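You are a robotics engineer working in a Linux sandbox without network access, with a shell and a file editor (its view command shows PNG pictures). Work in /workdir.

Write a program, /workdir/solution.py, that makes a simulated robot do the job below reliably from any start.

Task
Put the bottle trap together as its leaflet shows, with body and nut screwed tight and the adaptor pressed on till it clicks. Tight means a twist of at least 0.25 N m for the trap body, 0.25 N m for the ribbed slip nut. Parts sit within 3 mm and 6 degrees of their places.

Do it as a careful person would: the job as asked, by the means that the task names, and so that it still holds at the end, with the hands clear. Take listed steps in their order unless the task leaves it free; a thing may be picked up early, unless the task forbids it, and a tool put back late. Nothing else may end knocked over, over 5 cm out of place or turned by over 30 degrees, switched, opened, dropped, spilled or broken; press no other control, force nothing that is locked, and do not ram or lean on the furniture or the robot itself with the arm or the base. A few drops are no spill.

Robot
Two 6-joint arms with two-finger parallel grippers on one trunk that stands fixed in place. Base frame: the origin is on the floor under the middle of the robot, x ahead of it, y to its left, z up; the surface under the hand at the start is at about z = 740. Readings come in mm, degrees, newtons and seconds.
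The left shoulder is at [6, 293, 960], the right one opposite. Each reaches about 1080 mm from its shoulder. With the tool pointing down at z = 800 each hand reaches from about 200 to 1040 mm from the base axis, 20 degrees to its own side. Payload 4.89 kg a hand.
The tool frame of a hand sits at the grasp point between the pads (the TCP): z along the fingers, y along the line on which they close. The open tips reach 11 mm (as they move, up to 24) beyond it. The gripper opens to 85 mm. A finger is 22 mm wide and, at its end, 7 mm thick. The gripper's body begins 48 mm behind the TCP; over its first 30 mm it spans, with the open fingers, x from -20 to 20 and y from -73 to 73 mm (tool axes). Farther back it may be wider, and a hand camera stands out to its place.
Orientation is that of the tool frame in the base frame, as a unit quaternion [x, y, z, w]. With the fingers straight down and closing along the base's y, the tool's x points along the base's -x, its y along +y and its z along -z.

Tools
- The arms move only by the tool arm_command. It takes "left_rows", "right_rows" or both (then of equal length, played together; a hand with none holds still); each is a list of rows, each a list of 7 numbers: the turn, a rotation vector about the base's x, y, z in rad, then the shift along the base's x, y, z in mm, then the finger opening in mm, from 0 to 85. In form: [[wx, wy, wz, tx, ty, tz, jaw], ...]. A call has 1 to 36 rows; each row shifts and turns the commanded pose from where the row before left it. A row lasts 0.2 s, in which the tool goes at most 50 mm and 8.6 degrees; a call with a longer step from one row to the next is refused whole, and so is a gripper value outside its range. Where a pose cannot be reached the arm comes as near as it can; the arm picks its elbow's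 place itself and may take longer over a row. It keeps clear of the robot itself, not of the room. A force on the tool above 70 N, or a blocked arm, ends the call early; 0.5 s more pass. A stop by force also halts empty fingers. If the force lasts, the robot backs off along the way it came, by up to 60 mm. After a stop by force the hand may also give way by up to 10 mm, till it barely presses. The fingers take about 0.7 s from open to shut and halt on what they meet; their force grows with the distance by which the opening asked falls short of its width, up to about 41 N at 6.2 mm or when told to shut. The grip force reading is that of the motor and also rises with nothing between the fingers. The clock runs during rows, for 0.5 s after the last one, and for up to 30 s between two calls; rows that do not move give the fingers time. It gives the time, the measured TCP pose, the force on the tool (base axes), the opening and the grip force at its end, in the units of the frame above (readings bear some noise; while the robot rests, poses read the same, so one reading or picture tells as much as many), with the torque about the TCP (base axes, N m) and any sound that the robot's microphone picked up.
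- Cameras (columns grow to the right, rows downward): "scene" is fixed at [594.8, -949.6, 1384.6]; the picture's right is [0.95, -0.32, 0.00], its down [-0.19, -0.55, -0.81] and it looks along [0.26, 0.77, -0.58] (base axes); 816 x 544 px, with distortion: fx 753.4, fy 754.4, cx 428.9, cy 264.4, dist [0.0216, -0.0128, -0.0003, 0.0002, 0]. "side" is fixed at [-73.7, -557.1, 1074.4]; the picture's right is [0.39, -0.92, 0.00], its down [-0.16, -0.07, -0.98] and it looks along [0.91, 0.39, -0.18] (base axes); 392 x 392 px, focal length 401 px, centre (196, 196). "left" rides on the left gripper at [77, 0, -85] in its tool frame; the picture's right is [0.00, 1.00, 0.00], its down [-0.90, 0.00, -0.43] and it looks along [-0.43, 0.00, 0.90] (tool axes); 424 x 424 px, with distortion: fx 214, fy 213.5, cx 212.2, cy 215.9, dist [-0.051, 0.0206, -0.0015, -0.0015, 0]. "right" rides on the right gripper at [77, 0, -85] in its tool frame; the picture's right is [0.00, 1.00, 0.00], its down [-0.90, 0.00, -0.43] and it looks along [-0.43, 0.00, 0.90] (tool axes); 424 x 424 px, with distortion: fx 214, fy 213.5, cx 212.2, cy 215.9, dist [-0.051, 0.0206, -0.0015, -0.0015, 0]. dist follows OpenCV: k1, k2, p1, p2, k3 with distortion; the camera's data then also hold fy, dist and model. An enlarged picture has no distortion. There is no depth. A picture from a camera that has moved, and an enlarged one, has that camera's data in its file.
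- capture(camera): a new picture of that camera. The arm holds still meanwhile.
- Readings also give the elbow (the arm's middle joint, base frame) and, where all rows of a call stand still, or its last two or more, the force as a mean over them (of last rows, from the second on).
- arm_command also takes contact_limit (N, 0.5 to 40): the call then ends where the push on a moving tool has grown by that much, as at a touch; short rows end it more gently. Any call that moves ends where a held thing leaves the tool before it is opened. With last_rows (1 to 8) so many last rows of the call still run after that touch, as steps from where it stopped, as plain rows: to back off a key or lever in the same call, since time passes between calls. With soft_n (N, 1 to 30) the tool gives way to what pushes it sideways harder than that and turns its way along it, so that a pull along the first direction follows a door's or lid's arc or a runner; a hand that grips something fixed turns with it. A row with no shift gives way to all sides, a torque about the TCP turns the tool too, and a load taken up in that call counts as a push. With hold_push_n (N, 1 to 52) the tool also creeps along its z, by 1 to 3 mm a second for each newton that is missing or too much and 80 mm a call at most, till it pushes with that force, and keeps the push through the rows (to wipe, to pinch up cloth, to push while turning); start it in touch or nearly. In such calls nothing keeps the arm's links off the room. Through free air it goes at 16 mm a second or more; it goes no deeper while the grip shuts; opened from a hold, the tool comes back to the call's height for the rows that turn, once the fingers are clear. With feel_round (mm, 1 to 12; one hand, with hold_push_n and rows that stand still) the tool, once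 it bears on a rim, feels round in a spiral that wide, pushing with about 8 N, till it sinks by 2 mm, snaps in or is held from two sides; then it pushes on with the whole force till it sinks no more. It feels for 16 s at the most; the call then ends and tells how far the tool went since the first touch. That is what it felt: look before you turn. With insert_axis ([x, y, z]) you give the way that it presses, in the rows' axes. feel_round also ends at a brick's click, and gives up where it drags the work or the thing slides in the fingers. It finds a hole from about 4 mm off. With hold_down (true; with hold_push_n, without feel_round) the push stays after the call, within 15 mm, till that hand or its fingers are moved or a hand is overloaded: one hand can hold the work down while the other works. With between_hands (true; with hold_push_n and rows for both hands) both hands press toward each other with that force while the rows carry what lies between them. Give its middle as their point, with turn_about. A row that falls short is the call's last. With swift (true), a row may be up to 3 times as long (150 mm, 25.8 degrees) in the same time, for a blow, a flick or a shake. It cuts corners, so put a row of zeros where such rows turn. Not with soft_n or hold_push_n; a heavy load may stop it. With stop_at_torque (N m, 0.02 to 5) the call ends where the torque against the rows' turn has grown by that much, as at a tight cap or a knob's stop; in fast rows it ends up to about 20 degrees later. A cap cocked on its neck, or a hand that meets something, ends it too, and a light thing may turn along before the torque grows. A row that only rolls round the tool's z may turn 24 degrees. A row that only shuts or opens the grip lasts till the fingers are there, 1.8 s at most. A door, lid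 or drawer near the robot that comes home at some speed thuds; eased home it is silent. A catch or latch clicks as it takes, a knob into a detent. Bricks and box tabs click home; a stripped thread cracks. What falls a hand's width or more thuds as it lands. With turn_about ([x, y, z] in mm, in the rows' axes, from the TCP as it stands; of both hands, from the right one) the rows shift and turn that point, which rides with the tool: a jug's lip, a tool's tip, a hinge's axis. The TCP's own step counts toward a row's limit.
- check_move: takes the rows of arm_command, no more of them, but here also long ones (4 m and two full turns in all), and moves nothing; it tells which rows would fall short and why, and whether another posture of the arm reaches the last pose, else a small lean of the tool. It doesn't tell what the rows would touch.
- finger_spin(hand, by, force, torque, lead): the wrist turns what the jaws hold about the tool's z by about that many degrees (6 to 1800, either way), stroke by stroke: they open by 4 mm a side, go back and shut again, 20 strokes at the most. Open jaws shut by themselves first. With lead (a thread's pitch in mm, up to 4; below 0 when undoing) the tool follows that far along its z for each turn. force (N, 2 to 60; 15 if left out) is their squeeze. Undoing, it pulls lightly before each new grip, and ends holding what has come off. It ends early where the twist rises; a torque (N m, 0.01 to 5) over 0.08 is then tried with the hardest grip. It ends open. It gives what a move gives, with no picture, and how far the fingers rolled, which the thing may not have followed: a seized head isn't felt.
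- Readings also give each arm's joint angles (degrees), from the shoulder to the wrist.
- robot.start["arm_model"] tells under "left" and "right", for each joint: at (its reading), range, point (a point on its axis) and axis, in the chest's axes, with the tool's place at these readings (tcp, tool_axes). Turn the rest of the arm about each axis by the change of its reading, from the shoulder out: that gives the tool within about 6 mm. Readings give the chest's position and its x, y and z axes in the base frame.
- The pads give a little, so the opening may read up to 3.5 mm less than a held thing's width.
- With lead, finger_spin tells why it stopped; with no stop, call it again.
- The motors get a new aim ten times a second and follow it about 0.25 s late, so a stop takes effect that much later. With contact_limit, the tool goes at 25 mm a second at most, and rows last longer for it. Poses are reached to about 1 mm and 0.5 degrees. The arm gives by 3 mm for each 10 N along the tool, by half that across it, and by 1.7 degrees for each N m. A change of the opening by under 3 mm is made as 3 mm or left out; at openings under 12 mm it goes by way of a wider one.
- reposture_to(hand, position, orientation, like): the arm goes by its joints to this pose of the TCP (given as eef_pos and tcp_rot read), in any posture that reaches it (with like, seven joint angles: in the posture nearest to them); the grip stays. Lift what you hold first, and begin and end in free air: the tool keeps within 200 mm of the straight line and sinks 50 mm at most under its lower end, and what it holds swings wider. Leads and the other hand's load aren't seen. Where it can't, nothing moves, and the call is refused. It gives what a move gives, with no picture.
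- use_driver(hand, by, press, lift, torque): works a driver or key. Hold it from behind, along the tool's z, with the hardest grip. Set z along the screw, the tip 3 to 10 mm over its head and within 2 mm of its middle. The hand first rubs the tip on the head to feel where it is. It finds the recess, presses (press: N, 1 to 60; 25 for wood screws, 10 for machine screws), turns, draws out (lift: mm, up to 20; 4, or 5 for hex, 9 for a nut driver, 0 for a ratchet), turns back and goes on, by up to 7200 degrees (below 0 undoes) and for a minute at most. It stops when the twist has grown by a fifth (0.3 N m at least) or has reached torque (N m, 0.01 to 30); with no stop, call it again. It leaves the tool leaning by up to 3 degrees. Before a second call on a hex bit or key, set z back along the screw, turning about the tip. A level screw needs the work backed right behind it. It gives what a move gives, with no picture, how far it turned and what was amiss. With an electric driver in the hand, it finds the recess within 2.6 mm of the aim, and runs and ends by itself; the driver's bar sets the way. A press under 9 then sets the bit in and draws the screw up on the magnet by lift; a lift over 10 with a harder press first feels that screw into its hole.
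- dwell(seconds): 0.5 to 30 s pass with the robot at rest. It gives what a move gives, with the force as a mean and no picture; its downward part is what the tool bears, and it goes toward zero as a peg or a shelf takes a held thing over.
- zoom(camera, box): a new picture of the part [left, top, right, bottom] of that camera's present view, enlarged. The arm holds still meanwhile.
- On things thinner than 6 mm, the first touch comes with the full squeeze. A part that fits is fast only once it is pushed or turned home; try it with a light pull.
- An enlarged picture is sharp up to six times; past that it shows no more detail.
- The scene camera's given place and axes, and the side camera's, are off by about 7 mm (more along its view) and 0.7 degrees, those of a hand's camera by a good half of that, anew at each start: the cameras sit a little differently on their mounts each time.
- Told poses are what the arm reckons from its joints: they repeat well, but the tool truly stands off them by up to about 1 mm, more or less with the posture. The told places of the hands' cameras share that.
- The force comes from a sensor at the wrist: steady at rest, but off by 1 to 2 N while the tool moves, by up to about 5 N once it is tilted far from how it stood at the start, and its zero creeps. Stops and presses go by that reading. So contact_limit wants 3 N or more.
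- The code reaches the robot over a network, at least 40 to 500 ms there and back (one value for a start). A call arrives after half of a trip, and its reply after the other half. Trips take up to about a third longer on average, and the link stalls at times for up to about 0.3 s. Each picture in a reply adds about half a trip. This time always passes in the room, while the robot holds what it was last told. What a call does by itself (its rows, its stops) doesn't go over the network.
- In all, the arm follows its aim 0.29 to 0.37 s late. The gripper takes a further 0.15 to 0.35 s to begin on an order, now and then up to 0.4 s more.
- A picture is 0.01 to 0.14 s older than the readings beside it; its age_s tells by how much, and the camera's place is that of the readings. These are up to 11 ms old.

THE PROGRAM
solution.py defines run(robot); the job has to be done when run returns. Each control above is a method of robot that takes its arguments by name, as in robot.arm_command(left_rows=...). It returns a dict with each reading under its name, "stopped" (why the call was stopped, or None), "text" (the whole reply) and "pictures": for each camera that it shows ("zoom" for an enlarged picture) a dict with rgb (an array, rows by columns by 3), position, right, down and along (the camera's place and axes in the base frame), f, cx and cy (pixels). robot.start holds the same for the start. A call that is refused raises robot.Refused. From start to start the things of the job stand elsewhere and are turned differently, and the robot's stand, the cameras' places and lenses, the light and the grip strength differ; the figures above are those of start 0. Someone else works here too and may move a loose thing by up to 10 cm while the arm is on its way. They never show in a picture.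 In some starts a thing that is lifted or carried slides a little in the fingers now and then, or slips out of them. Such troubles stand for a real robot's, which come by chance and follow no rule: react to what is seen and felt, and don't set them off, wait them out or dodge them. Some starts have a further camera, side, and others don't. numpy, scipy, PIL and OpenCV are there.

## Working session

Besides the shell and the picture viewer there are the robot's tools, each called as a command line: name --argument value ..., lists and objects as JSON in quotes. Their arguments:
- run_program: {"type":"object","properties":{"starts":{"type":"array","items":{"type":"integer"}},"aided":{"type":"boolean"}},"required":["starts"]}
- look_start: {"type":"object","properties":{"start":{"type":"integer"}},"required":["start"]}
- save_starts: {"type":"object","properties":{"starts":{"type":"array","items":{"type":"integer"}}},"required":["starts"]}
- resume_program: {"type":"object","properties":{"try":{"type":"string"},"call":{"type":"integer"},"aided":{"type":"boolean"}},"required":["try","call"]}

Start 0 reads:
time_s: 0.0
left_eef_pos: [557.0, 61.0, 1052.7]
left_tcp_rot: [-0.001, 1.0, 0.0, -0.001]
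left_force: [0.0, 0.0, 0.0]
left_wrist_torque: [0.0, 0.0, 0.0]
left_finger_gap: 85.1
left_gripper_force: 0.1
left_joint angles: [23.2, 15.5, 0.0, 85.4, 100.8, 90.0, 23.3]
left_elbow: [161.9, 368.9, 1368.9]
right_eef_pos: [506.0, -402.4, 995.6]
right_tcp_rot: [0.0, 1.0, -0.001, 0.0]
right_force: [0.0, 0.0, 0.0]
right_wrist_torque: [0.0, 0.0, 0.0]
right_finger_gap: 85.1
right_gripper_force: 0.1
right_joint angles: [-15.1, -5.1, 0.0, 116.9, 111.8, 90.1, -15.2]
right_elbow: [24.9, -403.0, 1383.2]
chest position: [-0.1, -0.0, 960.2]
chest axes: [[1.0, 0.0, 0.0], [0.0, 1.0, 0.0], [0.0, 0.0, 1.0]]
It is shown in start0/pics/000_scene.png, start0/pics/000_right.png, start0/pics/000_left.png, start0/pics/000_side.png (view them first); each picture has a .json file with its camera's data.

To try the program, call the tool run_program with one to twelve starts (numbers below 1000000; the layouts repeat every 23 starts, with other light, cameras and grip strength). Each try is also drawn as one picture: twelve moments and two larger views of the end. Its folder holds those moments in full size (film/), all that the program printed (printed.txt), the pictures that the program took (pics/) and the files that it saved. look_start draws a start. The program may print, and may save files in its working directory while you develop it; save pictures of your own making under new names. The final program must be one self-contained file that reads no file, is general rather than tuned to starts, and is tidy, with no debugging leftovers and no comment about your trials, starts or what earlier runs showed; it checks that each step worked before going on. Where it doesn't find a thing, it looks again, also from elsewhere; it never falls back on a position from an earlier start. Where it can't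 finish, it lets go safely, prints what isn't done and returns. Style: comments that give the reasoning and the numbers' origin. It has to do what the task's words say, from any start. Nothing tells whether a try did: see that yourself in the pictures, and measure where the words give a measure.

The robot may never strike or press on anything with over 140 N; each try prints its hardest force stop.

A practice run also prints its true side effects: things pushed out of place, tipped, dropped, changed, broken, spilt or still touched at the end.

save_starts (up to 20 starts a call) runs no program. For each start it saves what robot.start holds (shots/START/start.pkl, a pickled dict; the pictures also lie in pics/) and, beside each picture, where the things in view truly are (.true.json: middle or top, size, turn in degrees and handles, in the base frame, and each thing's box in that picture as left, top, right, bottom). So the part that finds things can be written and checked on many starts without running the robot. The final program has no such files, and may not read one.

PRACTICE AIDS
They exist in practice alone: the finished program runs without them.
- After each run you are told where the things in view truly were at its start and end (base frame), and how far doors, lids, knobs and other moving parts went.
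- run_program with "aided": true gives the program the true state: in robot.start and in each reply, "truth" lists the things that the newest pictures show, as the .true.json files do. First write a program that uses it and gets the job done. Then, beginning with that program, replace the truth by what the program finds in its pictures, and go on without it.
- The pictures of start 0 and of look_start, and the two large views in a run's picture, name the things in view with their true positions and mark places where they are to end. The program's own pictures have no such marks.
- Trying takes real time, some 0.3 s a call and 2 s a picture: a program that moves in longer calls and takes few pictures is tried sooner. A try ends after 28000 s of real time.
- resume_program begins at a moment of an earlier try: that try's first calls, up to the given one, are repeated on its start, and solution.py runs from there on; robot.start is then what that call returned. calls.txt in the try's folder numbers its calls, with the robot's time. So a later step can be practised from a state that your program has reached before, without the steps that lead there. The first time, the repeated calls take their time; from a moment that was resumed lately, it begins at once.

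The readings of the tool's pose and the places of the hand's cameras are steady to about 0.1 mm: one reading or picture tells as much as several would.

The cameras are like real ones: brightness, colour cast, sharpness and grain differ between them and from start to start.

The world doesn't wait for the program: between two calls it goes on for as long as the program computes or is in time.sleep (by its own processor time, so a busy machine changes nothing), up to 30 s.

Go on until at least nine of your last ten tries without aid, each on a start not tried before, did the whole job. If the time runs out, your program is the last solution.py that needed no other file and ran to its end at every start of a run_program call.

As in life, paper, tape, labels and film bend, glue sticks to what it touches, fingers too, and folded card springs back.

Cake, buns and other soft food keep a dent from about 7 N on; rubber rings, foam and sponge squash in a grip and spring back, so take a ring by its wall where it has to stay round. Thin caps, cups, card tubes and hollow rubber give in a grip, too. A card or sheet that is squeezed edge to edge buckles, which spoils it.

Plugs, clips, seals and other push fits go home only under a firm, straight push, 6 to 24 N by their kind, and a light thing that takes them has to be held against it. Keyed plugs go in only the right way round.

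```bash
cd /workdir; ls -laR . | head -60; cat start0/pics/*.json; nproc; free -g
```

```text
.:
total 16
drwxr-xr-x  4 agent agent 4096 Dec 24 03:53 .
drwxr-xr-x 22 root  root  4096 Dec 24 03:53 ..
drwxr-xr-x  2 agent agent 4096 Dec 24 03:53 pics
drwxr-xr-x  3 agent agent 4096 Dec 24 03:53 start0

./pics:
total 8
drwxr-xr-x 2 agent agent 4096 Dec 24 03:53 .
drwxr-xr-x 4 agent agent 4096 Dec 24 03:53 ..

./start0:
total 12
drwxr-xr-x 3 agent agent 4096 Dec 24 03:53 .
drwxr-xr-x 4 agent agent 4096 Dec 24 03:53 ..
drwxr-xr-x 2 agent agent 4096 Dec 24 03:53 pics

./start0/pics:
total 1436
drwxr-xr-x 2 agent agent   4096 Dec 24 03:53 .
drwxr-xr-x 3 agent agent   4096 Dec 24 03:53 ..
-rw-r--r-- 1 agent agent    272 Jan  1  1970 000_left.json
-rw-r--r-- 1 agent agent 258235 Jan  1  1970 000_left.png
-rw-r--r-- 1 agent agent    273 Jan  1  1970 000_right.json
-rw-r--r-- 1 agent agent 282484 Jan  1  1970 000_right.png
-rw-r--r-- 1 agent agent    275 Jan  1  1970 000_scene.json
-rw-r--r-- 1 agent agent 677820 Jan  1  1970 000_scene.png
-rw-r--r-- 1 agent agent    197 Jan  1  1970 000_side.json
-rw-r--r-- 1 agent agent 219850 Jan  1  1970 000_side.png
{"position": [480.5, 60.8, 1136.6], "right": [-0.0012, 1.0, 0.0034], "down": [0.9032, -0.0004, 0.4291], "along": [0.4291, 0.0035, -0.9032], "f": 214.0, "cx": 212.2, "cy": 215.9, "fy": 213.5, "dist": [-0.051, 0.0206, -0.0015, -0.0015, 0], "model": "radial", "age_s": 0.046}{"position": [428.2, -402.7, 1079.7], "right": [-0.0008, 1.0, 0.0018], "down": [0.9028, -0.0001, 0.4301], "along": [0.4301, 0.002, -0.9028], "f": 214.0, "cx": 212.2, "cy": 215.9, "fy": 213.5, "dist": [-0.051, 0.0206, -0.0015, -0.0015, 0], "model": "radial", "age_s": 0.026}{"position": [594.8, -949.6, 1384.6], "right": [0.9466, -0.3224, 0.0], "down": [-0.1883, -0.5528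, -0.8118], "along": [0.2618, 0.7684, -0.584], "f": 753.4, "cx": 428.9, "cy": 264.4, "fy": 754.4, "dist": [0.0216, -0.0128, -0.0003, 0.0002, 0], "model": "radial", "age_s": 0.065}{"position": [-73.7, -557.1, 1074.4], "right": [0.3916, -0.9201, 0.0], "down": [-0.1611, -0.0686, -0.9845], "along": [0.9059, 0.3856, -0.1751], "f": 400.7, "cx": 196.0, "cy": 196.0, "age_s": 0.038}2
               total        used        free      shared  buff/cache   available
Mem:               3           0           3           0           0           3
Swap:              0           0           0
```

View /workdir/start0/pics/000_scene.png

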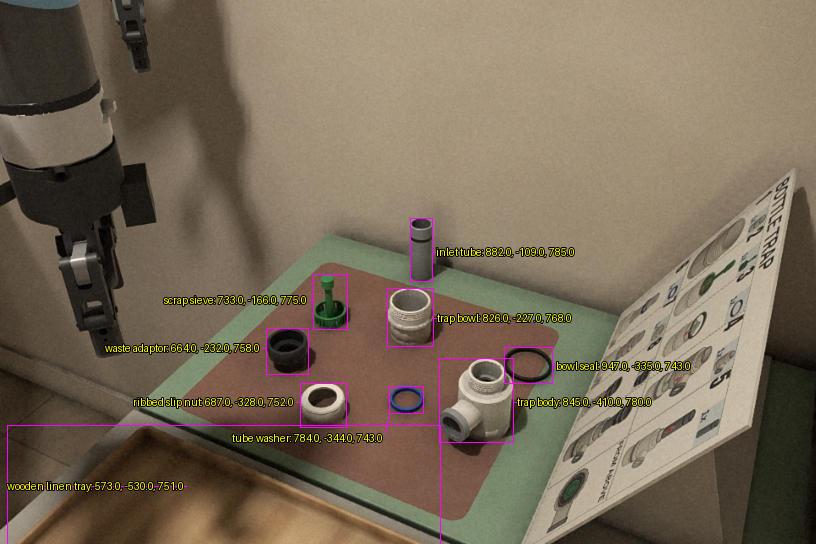

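View /workdir/start0/pics/000_right.png

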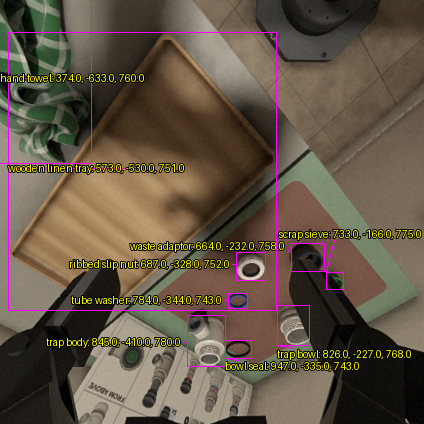

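View /workdir/start0/pics/000_left.png

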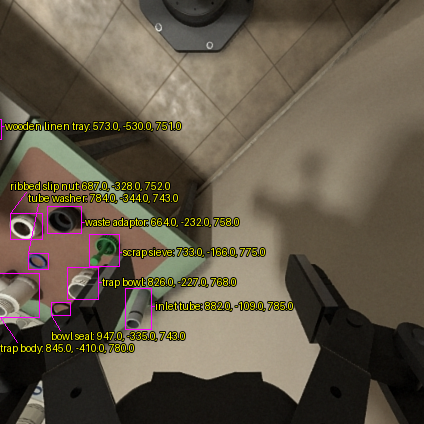

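View /workdir/start0/pics/000_side.png

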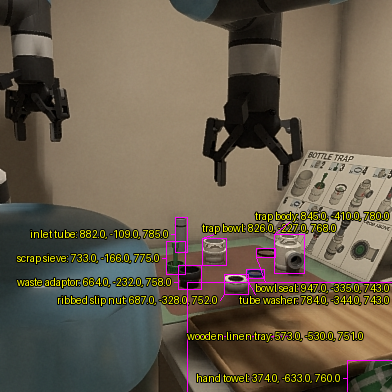

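save_starts --starts '[0,1,2,3,4,5,6,7,8,9,10,11,12,13,14,15,16,17,18,19]'

```text
shots/0: start.pkl, pics/000_scene.true.json, pics/000_right.true.json, pics/000_left.true.json, pics/000_side.true.json
shots/1: start.pkl, pics/000_scene.true.json, pics/000_right.true.json, pics/000_left.true.json, pics/000_side.true.json
shots/2: start.pkl, pics/000_scene.true.json, pics/000_right.true.json, pics/000_left.true.json, pics/000_side.true.json
shots/3: start.pkl, pics/000_scene.true.json, pics/000_right.true.json, pics/000_left.true.json, pics/000_side.true.json
shots/4: start.pkl, pics/000_scene.true.json, pics/000_right.true.json, pics/000_left.true.json, pics/000_side.true.json
shots/5: start.pkl, pics/000_scene.true.json, pics/000_right.true.json, pics/000_left.true.json, pics/000_side.true.json
shots/6: start.pkl, pics/000_scene.true.json, pics/000_right.true.json, pics/000_left.true.json, pics/000_side.true.json
shots/7: start.pkl, pics/000_scene.true.json, pics/000_right.true.json, pics/000_left.true.json, pics/000_side.true.json
shots/8: start.pkl, pics/000_scene.true.json, pics/000_right.true.json, pics/000_left.true.json, pics/000_side.true.json
shots/9: start.pkl, pics/000_scene.true.json, pics/000_right.true.json, pics/000_left.true.json, pics/000_side.true.json
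shots/10: start.pkl, pics/000_scene.true.json, pics/000_right.true.json, pics/000_left.true.json, pics/000_side.true.json
shots/11: start.pkl, pics/000_scene.true.json, pics/000_right.true.json, pics/000_left.true.json, pics/000_side.true.json
shots/12: start.pkl, pics/000_scene.true.json, pics/000_right.true.json, pics/000_left.true.json, pics/000_side.true.json
shots/13: start.pkl, pics/000_scene.true.json, pics/000_right.true.json, pics/000_left.true.json, pics/000_side.true.json
shots/14: start.pkl, pics/000_scene.true.json, pics/000_right.true.json, pics/000_left.true.json, pics/000_side.true.json
shots/15: start.pkl, pics/000_scene.true.json, pics/000_right.true.json, pics/000_left.true.json, pics/000_side.true.json
shots/16: start.pkl, pics/000_scene.true.json, pics/000_right.true.json, pics/000_left.true.json, pics/000_side.true.json
shots/17: start.pkl, pics/000_scene.true.json, pics/000_right.true.json, pics/000_left.true.json, pics/000_side.true.json
shots/18: start.pkl, pics/000_scene.true.json, pics/000_right.true.json, pics/000_left.true.json, pics/000_side.true.json
shots/19: start.pkl, pics/000_scene.true.json, pics/000_right.true.json, pics/000_left.true.json, pics/000_side.true.json
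```

look_start --start 1

```text
time_s: 0.0
left_eef_pos: [611.3, 100.7, 1036.4]
left_tcp_rot: [0.0, 1.0, 0.0, 0.0]
left_force: [0.0, 0.0, 0.0]
left_wrist_torque: [0.0, 0.0, 0.0]
left_finger_gap: 85.3
left_gripper_force: 0.0
left_joint angles: [17.9, 19.2, 0.0, 83.0, 102.2, 90.0, 17.9]
left_elbow: [191.1, 370.0, 1360.9]
right_eef_pos: [615.4, -369.7, 1047.7]
right_tcp_rot: [0.0, 1.0, 0.0, 0.001]
right_force: [0.0, 0.0, 0.0]
right_wrist_torque: [0.0, 0.0, 0.0]
right_finger_gap: 85.3
right_gripper_force: 0.0
right_joint angles: [-8.7, 8.1, 0.0, 95.3, 103.6, 90.0, -8.7]
right_elbow: [120.0, -422.0, 1381.1]
chest position: [-0.2, 0.0, 959.9]
chest axes: [[1.0, -0.0002, 0.0], [0.0002, 1.0, 0.0], [0.0, 0.0, 1.0]]
pictures: runs/002_start1/pics/000_scene.png, runs/002_start1/pics/000_right.png, runs/002_start1/pics/000_left.png, runs/002_start1/pics/000_side.png
```

save_starts --starts '[20,21,22,23,24,25,26,27,28,29,30,31,32,33,34,35,36,37,38,39]'

```text
shots/20: start.pkl, pics/000_scene.true.json, pics/000_right.true.json, pics/000_left.true.json, pics/000_side.true.json
shots/21: start.pkl, pics/000_scene.true.json, pics/000_right.true.json, pics/000_left.true.json, pics/000_side.true.json
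shots/22: start.pkl, pics/000_scene.true.json, pics/000_right.true.json, pics/000_left.true.json, pics/000_side.true.json
shots/23: start.pkl, pics/000_scene.true.json, pics/000_right.true.json, pics/000_left.true.json, pics/000_side.true.json
shots/24: start.pkl, pics/000_scene.true.json, pics/000_right.true.json, pics/000_left.true.json, pics/000_side.true.json
shots/25: start.pkl, pics/000_scene.true.json, pics/000_right.true.json, pics/000_left.true.json, pics/000_side.true.json
shots/26: start.pkl, pics/000_scene.true.json, pics/000_right.true.json, pics/000_left.true.json, pics/000_side.true.json
shots/27: start.pkl, pics/000_scene.true.json, pics/000_right.true.json, pics/000_left.true.json, pics/000_side.true.json
shots/28: start.pkl, pics/000_scene.true.json, pics/000_right.true.json, pics/000_left.true.json, pics/000_side.true.json
shots/29: start.pkl, pics/000_scene.true.json, pics/000_right.true.json, pics/000_left.true.json, pics/000_side.true.json
shots/30: start.pkl, pics/000_scene.true.json, pics/000_right.true.json, pics/000_left.true.json, pics/000_side.true.json
shots/31: start.pkl, pics/000_scene.true.json, pics/000_right.true.json, pics/000_left.true.json, pics/000_side.true.json
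shots/32: start.pkl, pics/000_scene.true.json, pics/000_right.true.json, pics/000_left.true.json, pics/000_side.true.json
shots/33: start.pkl, pics/000_scene.true.json, pics/000_right.true.json, pics/000_left.true.json, pics/000_side.true.json
shots/34: start.pkl, pics/000_scene.true.json, pics/000_right.true.json, pics/000_left.true.json, pics/000_side.true.json
shots/35: start.pkl, pics/000_scene.true.json, pics/000_right.true.json, pics/000_left.true.json, pics/000_side.true.json
shots/36: start.pkl, pics/000_scene.true.json, pics/000_right.true.json, pics/000_left.true.json, pics/000_side.true.json
shots/37: start.pkl, pics/000_scene.true.json, pics/000_right.true.json, pics/000_left.true.json, pics/000_side.true.json
shots/38: start.pkl, pics/000_scene.true.json, pics/000_right.true.json, pics/000_left.true.json, pics/000_side.true.json
shots/39: start.pkl, pics/000_scene.true.json, pics/000_right.true.json, pics/000_left.true.json, pics/000_side.true.json
```

```bash
cd /workdir; cat shots/0/pics/000_scene.true.json; echo; ls shots/0/pics; python3 -c "
import pickle
d=pickle.load(open('shots/0/start.pkl','rb'))
for k,v in d.items():
    if k!='pictures': print(k,repr(v))
for k,v in d['pictures'].items(): print(k,{a:(b if a!='rgb' else b.shape) for a,b in v.items()})
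"; python3 -V; pip list 2>/dev/null
```

```text
{"time_s": 0.0, "things": [{"name": "trap bowl", "centre": [826.0, -227.0, 768.0], "size": [59.0, 59.0, 56.0], "yaw": -31.0, "tilt": 0, "foot_top_z": [740.0, 796.0], "box": [387, 288, 433, 346]}, {"name": "scrap sieve", "centre": [733.0, -166.0, 775.0], "size": [44.0, 44.0, 70.0], "yaw": -12.0, "tilt": 0, "foot_top_z": [740.0, 810.0], "box": [313, 274, 347, 329]}, {"name": "bowl seal", "centre": [947.0, -335.0, 743.0], "size": [59.0, 59.0, 7.0], "yaw": -54.0, "tilt": 0, "foot_top_z": [740.0, 747.0], "box": [504, 347, 552, 383]}, {"name": "inlet tube", "centre": [882.0, -109.0, 785.0], "size": [31.0, 31.0, 90.0], "yaw": 115.0, "tilt": 0, "foot_top_z": [740.0, 830.0], "box": [410, 218, 432, 281]}, {"name": "tube washer", "centre": [784.0, -344.0, 743.0], "size": [38.0, 38.0, 7.0], "yaw": -15.0, "tilt": 0, "foot_top_z": [740.0, 747.0], "box": [389, 386, 423, 413]}, {"name": "trap body", "centre": [845.0, -410.0, 780.0], "size": [87.0, 59.0, 80.0], "yaw": -151.0, "tilt": 0, "foot_top_z": [740.0, 820.0], "box": [439, 358, 513, 442]}, {"name": "ribbed slip nut", "centre": [687.0, -328.0, 752.0], "size": [48.0, 48.0, 23.0], "yaw": -142.0, "tilt": 0, "foot_top_z": [740.0, 763.0], "box": [300, 383, 346, 427]}, {"name": "waste adaptor", "centre": [664.0, -232.0, 758.0], "size": [47.0, 47.0, 36.0], "yaw": 77.0, "tilt": 0, "foot_top_z": [740.0, 776.0], "box": [266, 328, 308, 374]}, {"name": "wooden linen tray", "centre": [573.0, -530.0, 751.0], "size": [210.0, 440.0, 22.0], "yaw": -135.0, "tilt": 0, "foot_top_z": [740.0, 762.0], "box": [7, 425, 440, 552]}, {"name": "hand towel", "centre": [374.0, -633.0, 760.0], "corners": [[205.0, -608.0, 741.0], [368.0, -730.0, 744.0], [494.0, -635.0, 742.0], [421.0, -560.0, 751.0]], "top_z": 802.0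, "own_corners": [[469.0, -670.0, 741.0], [438.0, -578.0, 741.0], [220.0, -633.0, 741.0], [390.0, -614.0, 768.0]], "lies_open": 0.24}]}
000_left.json
000_left.png
000_left.true.json
000_right.json
000_right.png
000_right.true.json
000_scene.json
000_scene.png
000_scene.true.json
000_side.json
000_side.png
000_side.true.json
stopped None
text 'time_s: 0.0\nleft_eef_pos: [557.0, 61.0, 1052.7]\nleft_tcp_rot: [-0.001, 1.0, 0.0, -0.001]\nleft_force: [0.0, 0.0, 0.0]\nleft_wrist_torque: [0.0, 0.0, 0.0]\nleft_finger_gap: 85.1\nleft_gripper_force: 0.1\nleft_joint angles: [23.2, 15.5, 0.0, 85.4, 100.8, 90.0, 23.3]\nleft_elbow: [161.9, 368.9, 1368.9]\nright_eef_pos: [506.0, -402.4, 995.6]\nright_tcp_rot: [0.0, 1.0, -0.001, 0.0]\nright_force: [0.0, 0.0, 0.0]\nright_wrist_torque: [0.0, 0.0, 0.0]\nright_finger_gap: 85.1\nright_gripper_force: 0.1\nright_joint angles: [-15.1, -5.1, 0.0, 116.9, 111.8, 90.1, -15.2]\nright_elbow: [24.9, -403.0, 1383.2]\nchest position: [-0.1, -0.0, 960.2]\nchest axes: [[1.0, 0.0, 0.0], [0.0, 1.0, 0.0], [0.0, 0.0, 1.0]]'
time_s 0.0
left_eef_pos [557.0, 61.0, 1052.7]
left_tcp_rot [-0.001, 1.0, 0.0, -0.001]
left_force [0.0, 0.0, 0.0]
left_wrist_torque [0.0, 0.0, 0.0]
left_finger_gap 85.1
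left_gripper_force 0.1
left_joint angles [23.2, 15.5, 0.0, 85.4, 100.8, 90.0, 23.3]
left_elbow [161.9, 368.9, 1368.9]
right_eef_pos [506.0, -402.4, 995.6]
right_tcp_rot [0.0, 1.0, -0.001, 0.0]
right_force [0.0, 0.0, 0.0]
right_wrist_torque [0.0, 0.0, 0.0]
right_finger_gap 85.1
right_gripper_force 0.1
right_joint angles [-15.1, -5.1, 0.0, 116.9, 111.8, 90.1, -15.2]
right_elbow [24.9, -403.0, 1383.2]
chest position [-0.1, -0.0, 960.2]
chest axes [[1.0, 0.0, 0.0], [0.0, 1.0, 0.0], [0.0, 0.0, 1.0]]
arm_model {'left': {'at': [23.2, 15.54, 0.0, 85.4, 100.84, 90.0, 23.26], 'range': [[-170.0, 170.0], [-95.0, 112.0], [0.0, 0.0], [2.0, 164.0], [-66.0, 273.0], [-170.0, 170.0], [-175.0, 175.0]], 'point': [[60.0, 420.0, 0.0], [5.6, 293.2, 0.0], [5.6, 293.2, 0.0], [161.9, 368.7, 409.5], [515.6, 217.1, 335.1], [465.6, 100.3, 335.1], [557.4, 61.0, 235.0]], 'axis': [[0.0, 0.0, -1.0], [0.394, 0.9191, 0.0], [0.0, 0.0, 0.0], [0.394, 0.9191, 0.0], [-0.394, -0.9191, 0.0], [0.9191, -0.394, -0.0016], [0.0015, -0.0006, 1.0]], 'slides': [False, False, False, False, False, False, False], 'tcp': [557.1, 61.1, 92.9], 'tool_axes': [[-1.0, -0.0009, 0.0015], [-0.0009, 1.0, 0.0006], [-0.0015, 0.0006, -1.0]]}, 'right': {'at': [-15.14, -5.13, 0.0, 116.94, 111.83, 90.06, -15.18], 'range': [[-170.0, 170.0], [-95.0, 112.0], [0.0, 0.0], [2.0, 164.0], [-66.0, 273.0], [-170.0, 170.0], [-175.0, 175.0]], 'point': [[60.0, -420.0, 0.0], [96.1, -286.8, 0.0], [96.1, -286.8, 0.0], [25.2, -403.3, 423.3], [376.5, -498.4, 277.6], [409.6, -375.8, 277.6], [506.2, -402.0, 177.6]], 'axis': [[0.0, 0.0, 1.0], [0.2612, 0.9653, 0.0], [0.0, 0.0, 0.0], [0.2612, 0.9653, 0.0], [-0.2612, -0.9653, 0.0], [-0.9653, 0.2612, -0.0002], [-0.0001, -0.001, -1.0]], 'slides': [False, False, False, False, False, False, False], 'tcp': [506.1, -402.2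, 35.6], 'tool_axes': [[-1.0, -0.0007, 0.0001], [-0.0007, 1.0, -0.001], [-0.0001, -0.001, -1.0]]}}
scene {'position': array([ 594.8, -949.6, 1384.6]), 'right': array([ 0.9466, -0.3224,  0.    ]), 'down': array([-0.1883, -0.5528, -0.8118]), 'along': array([ 0.2618,  0.7684, -0.584 ]), 'f': 753.4, 'cx': 428.9, 'cy': 264.4, 'fy': 754.4, 'dist': array([ 0.0216, -0.0128, -0.0003,  0.0002,  0.    ]), 'model': 'radial', 'age_s': 0.065, 'rgb': (544, 816, 3)}
right {'position': array([ 428.2, -402.7, 1079.7]), 'right': array([-8.0e-04,  1.0e+00,  1.8e-03]), 'down': array([ 9.028e-01, -1.000e-04,  4.301e-01]), 'along': array([ 0.4301,  0.002 , -0.9028]), 'f': 214.0, 'cx': 212.2, 'cy': 215.9, 'fy': 213.5, 'dist': array([-0.051 ,  0.0206, -0.0015, -0.0015,  0.    ]), 'model': 'radial', 'age_s': 0.026, 'rgb': (424, 424, 3)}
left {'position': array([ 480.5,   60.8, 1136.6]), 'right': array([-0.0012,  1.    ,  0.0034]), 'down': array([ 9.032e-01, -4.000e-04,  4.291e-01]), 'along': array([ 0.4291,  0.0035, -0.9032]), 'f': 214.0, 'cx': 212.2, 'cy': 215.9, 'fy': 213.5, 'dist': array([-0.051 ,  0.0206, -0.0015, -0.0015,  0.    ]), 'model': 'radial', 'age_s': 0.046, 'rgb': (424, 424, 3)}
side {'position': array([ -73.7, -557.1, 1074.4]), 'right': array([ 0.3916, -0.9201,  0.    ]), 'down': array([-0.1611, -0.0686, -0.9845]), 'along': array([ 0.9059,  0.3856, -0.1751]), 'f': 400.7, 'cx': 196.0, 'cy': 196.0, 'age_s': 0.038, 'rgb': (392, 392, 3)}
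Python 3.13.15
```

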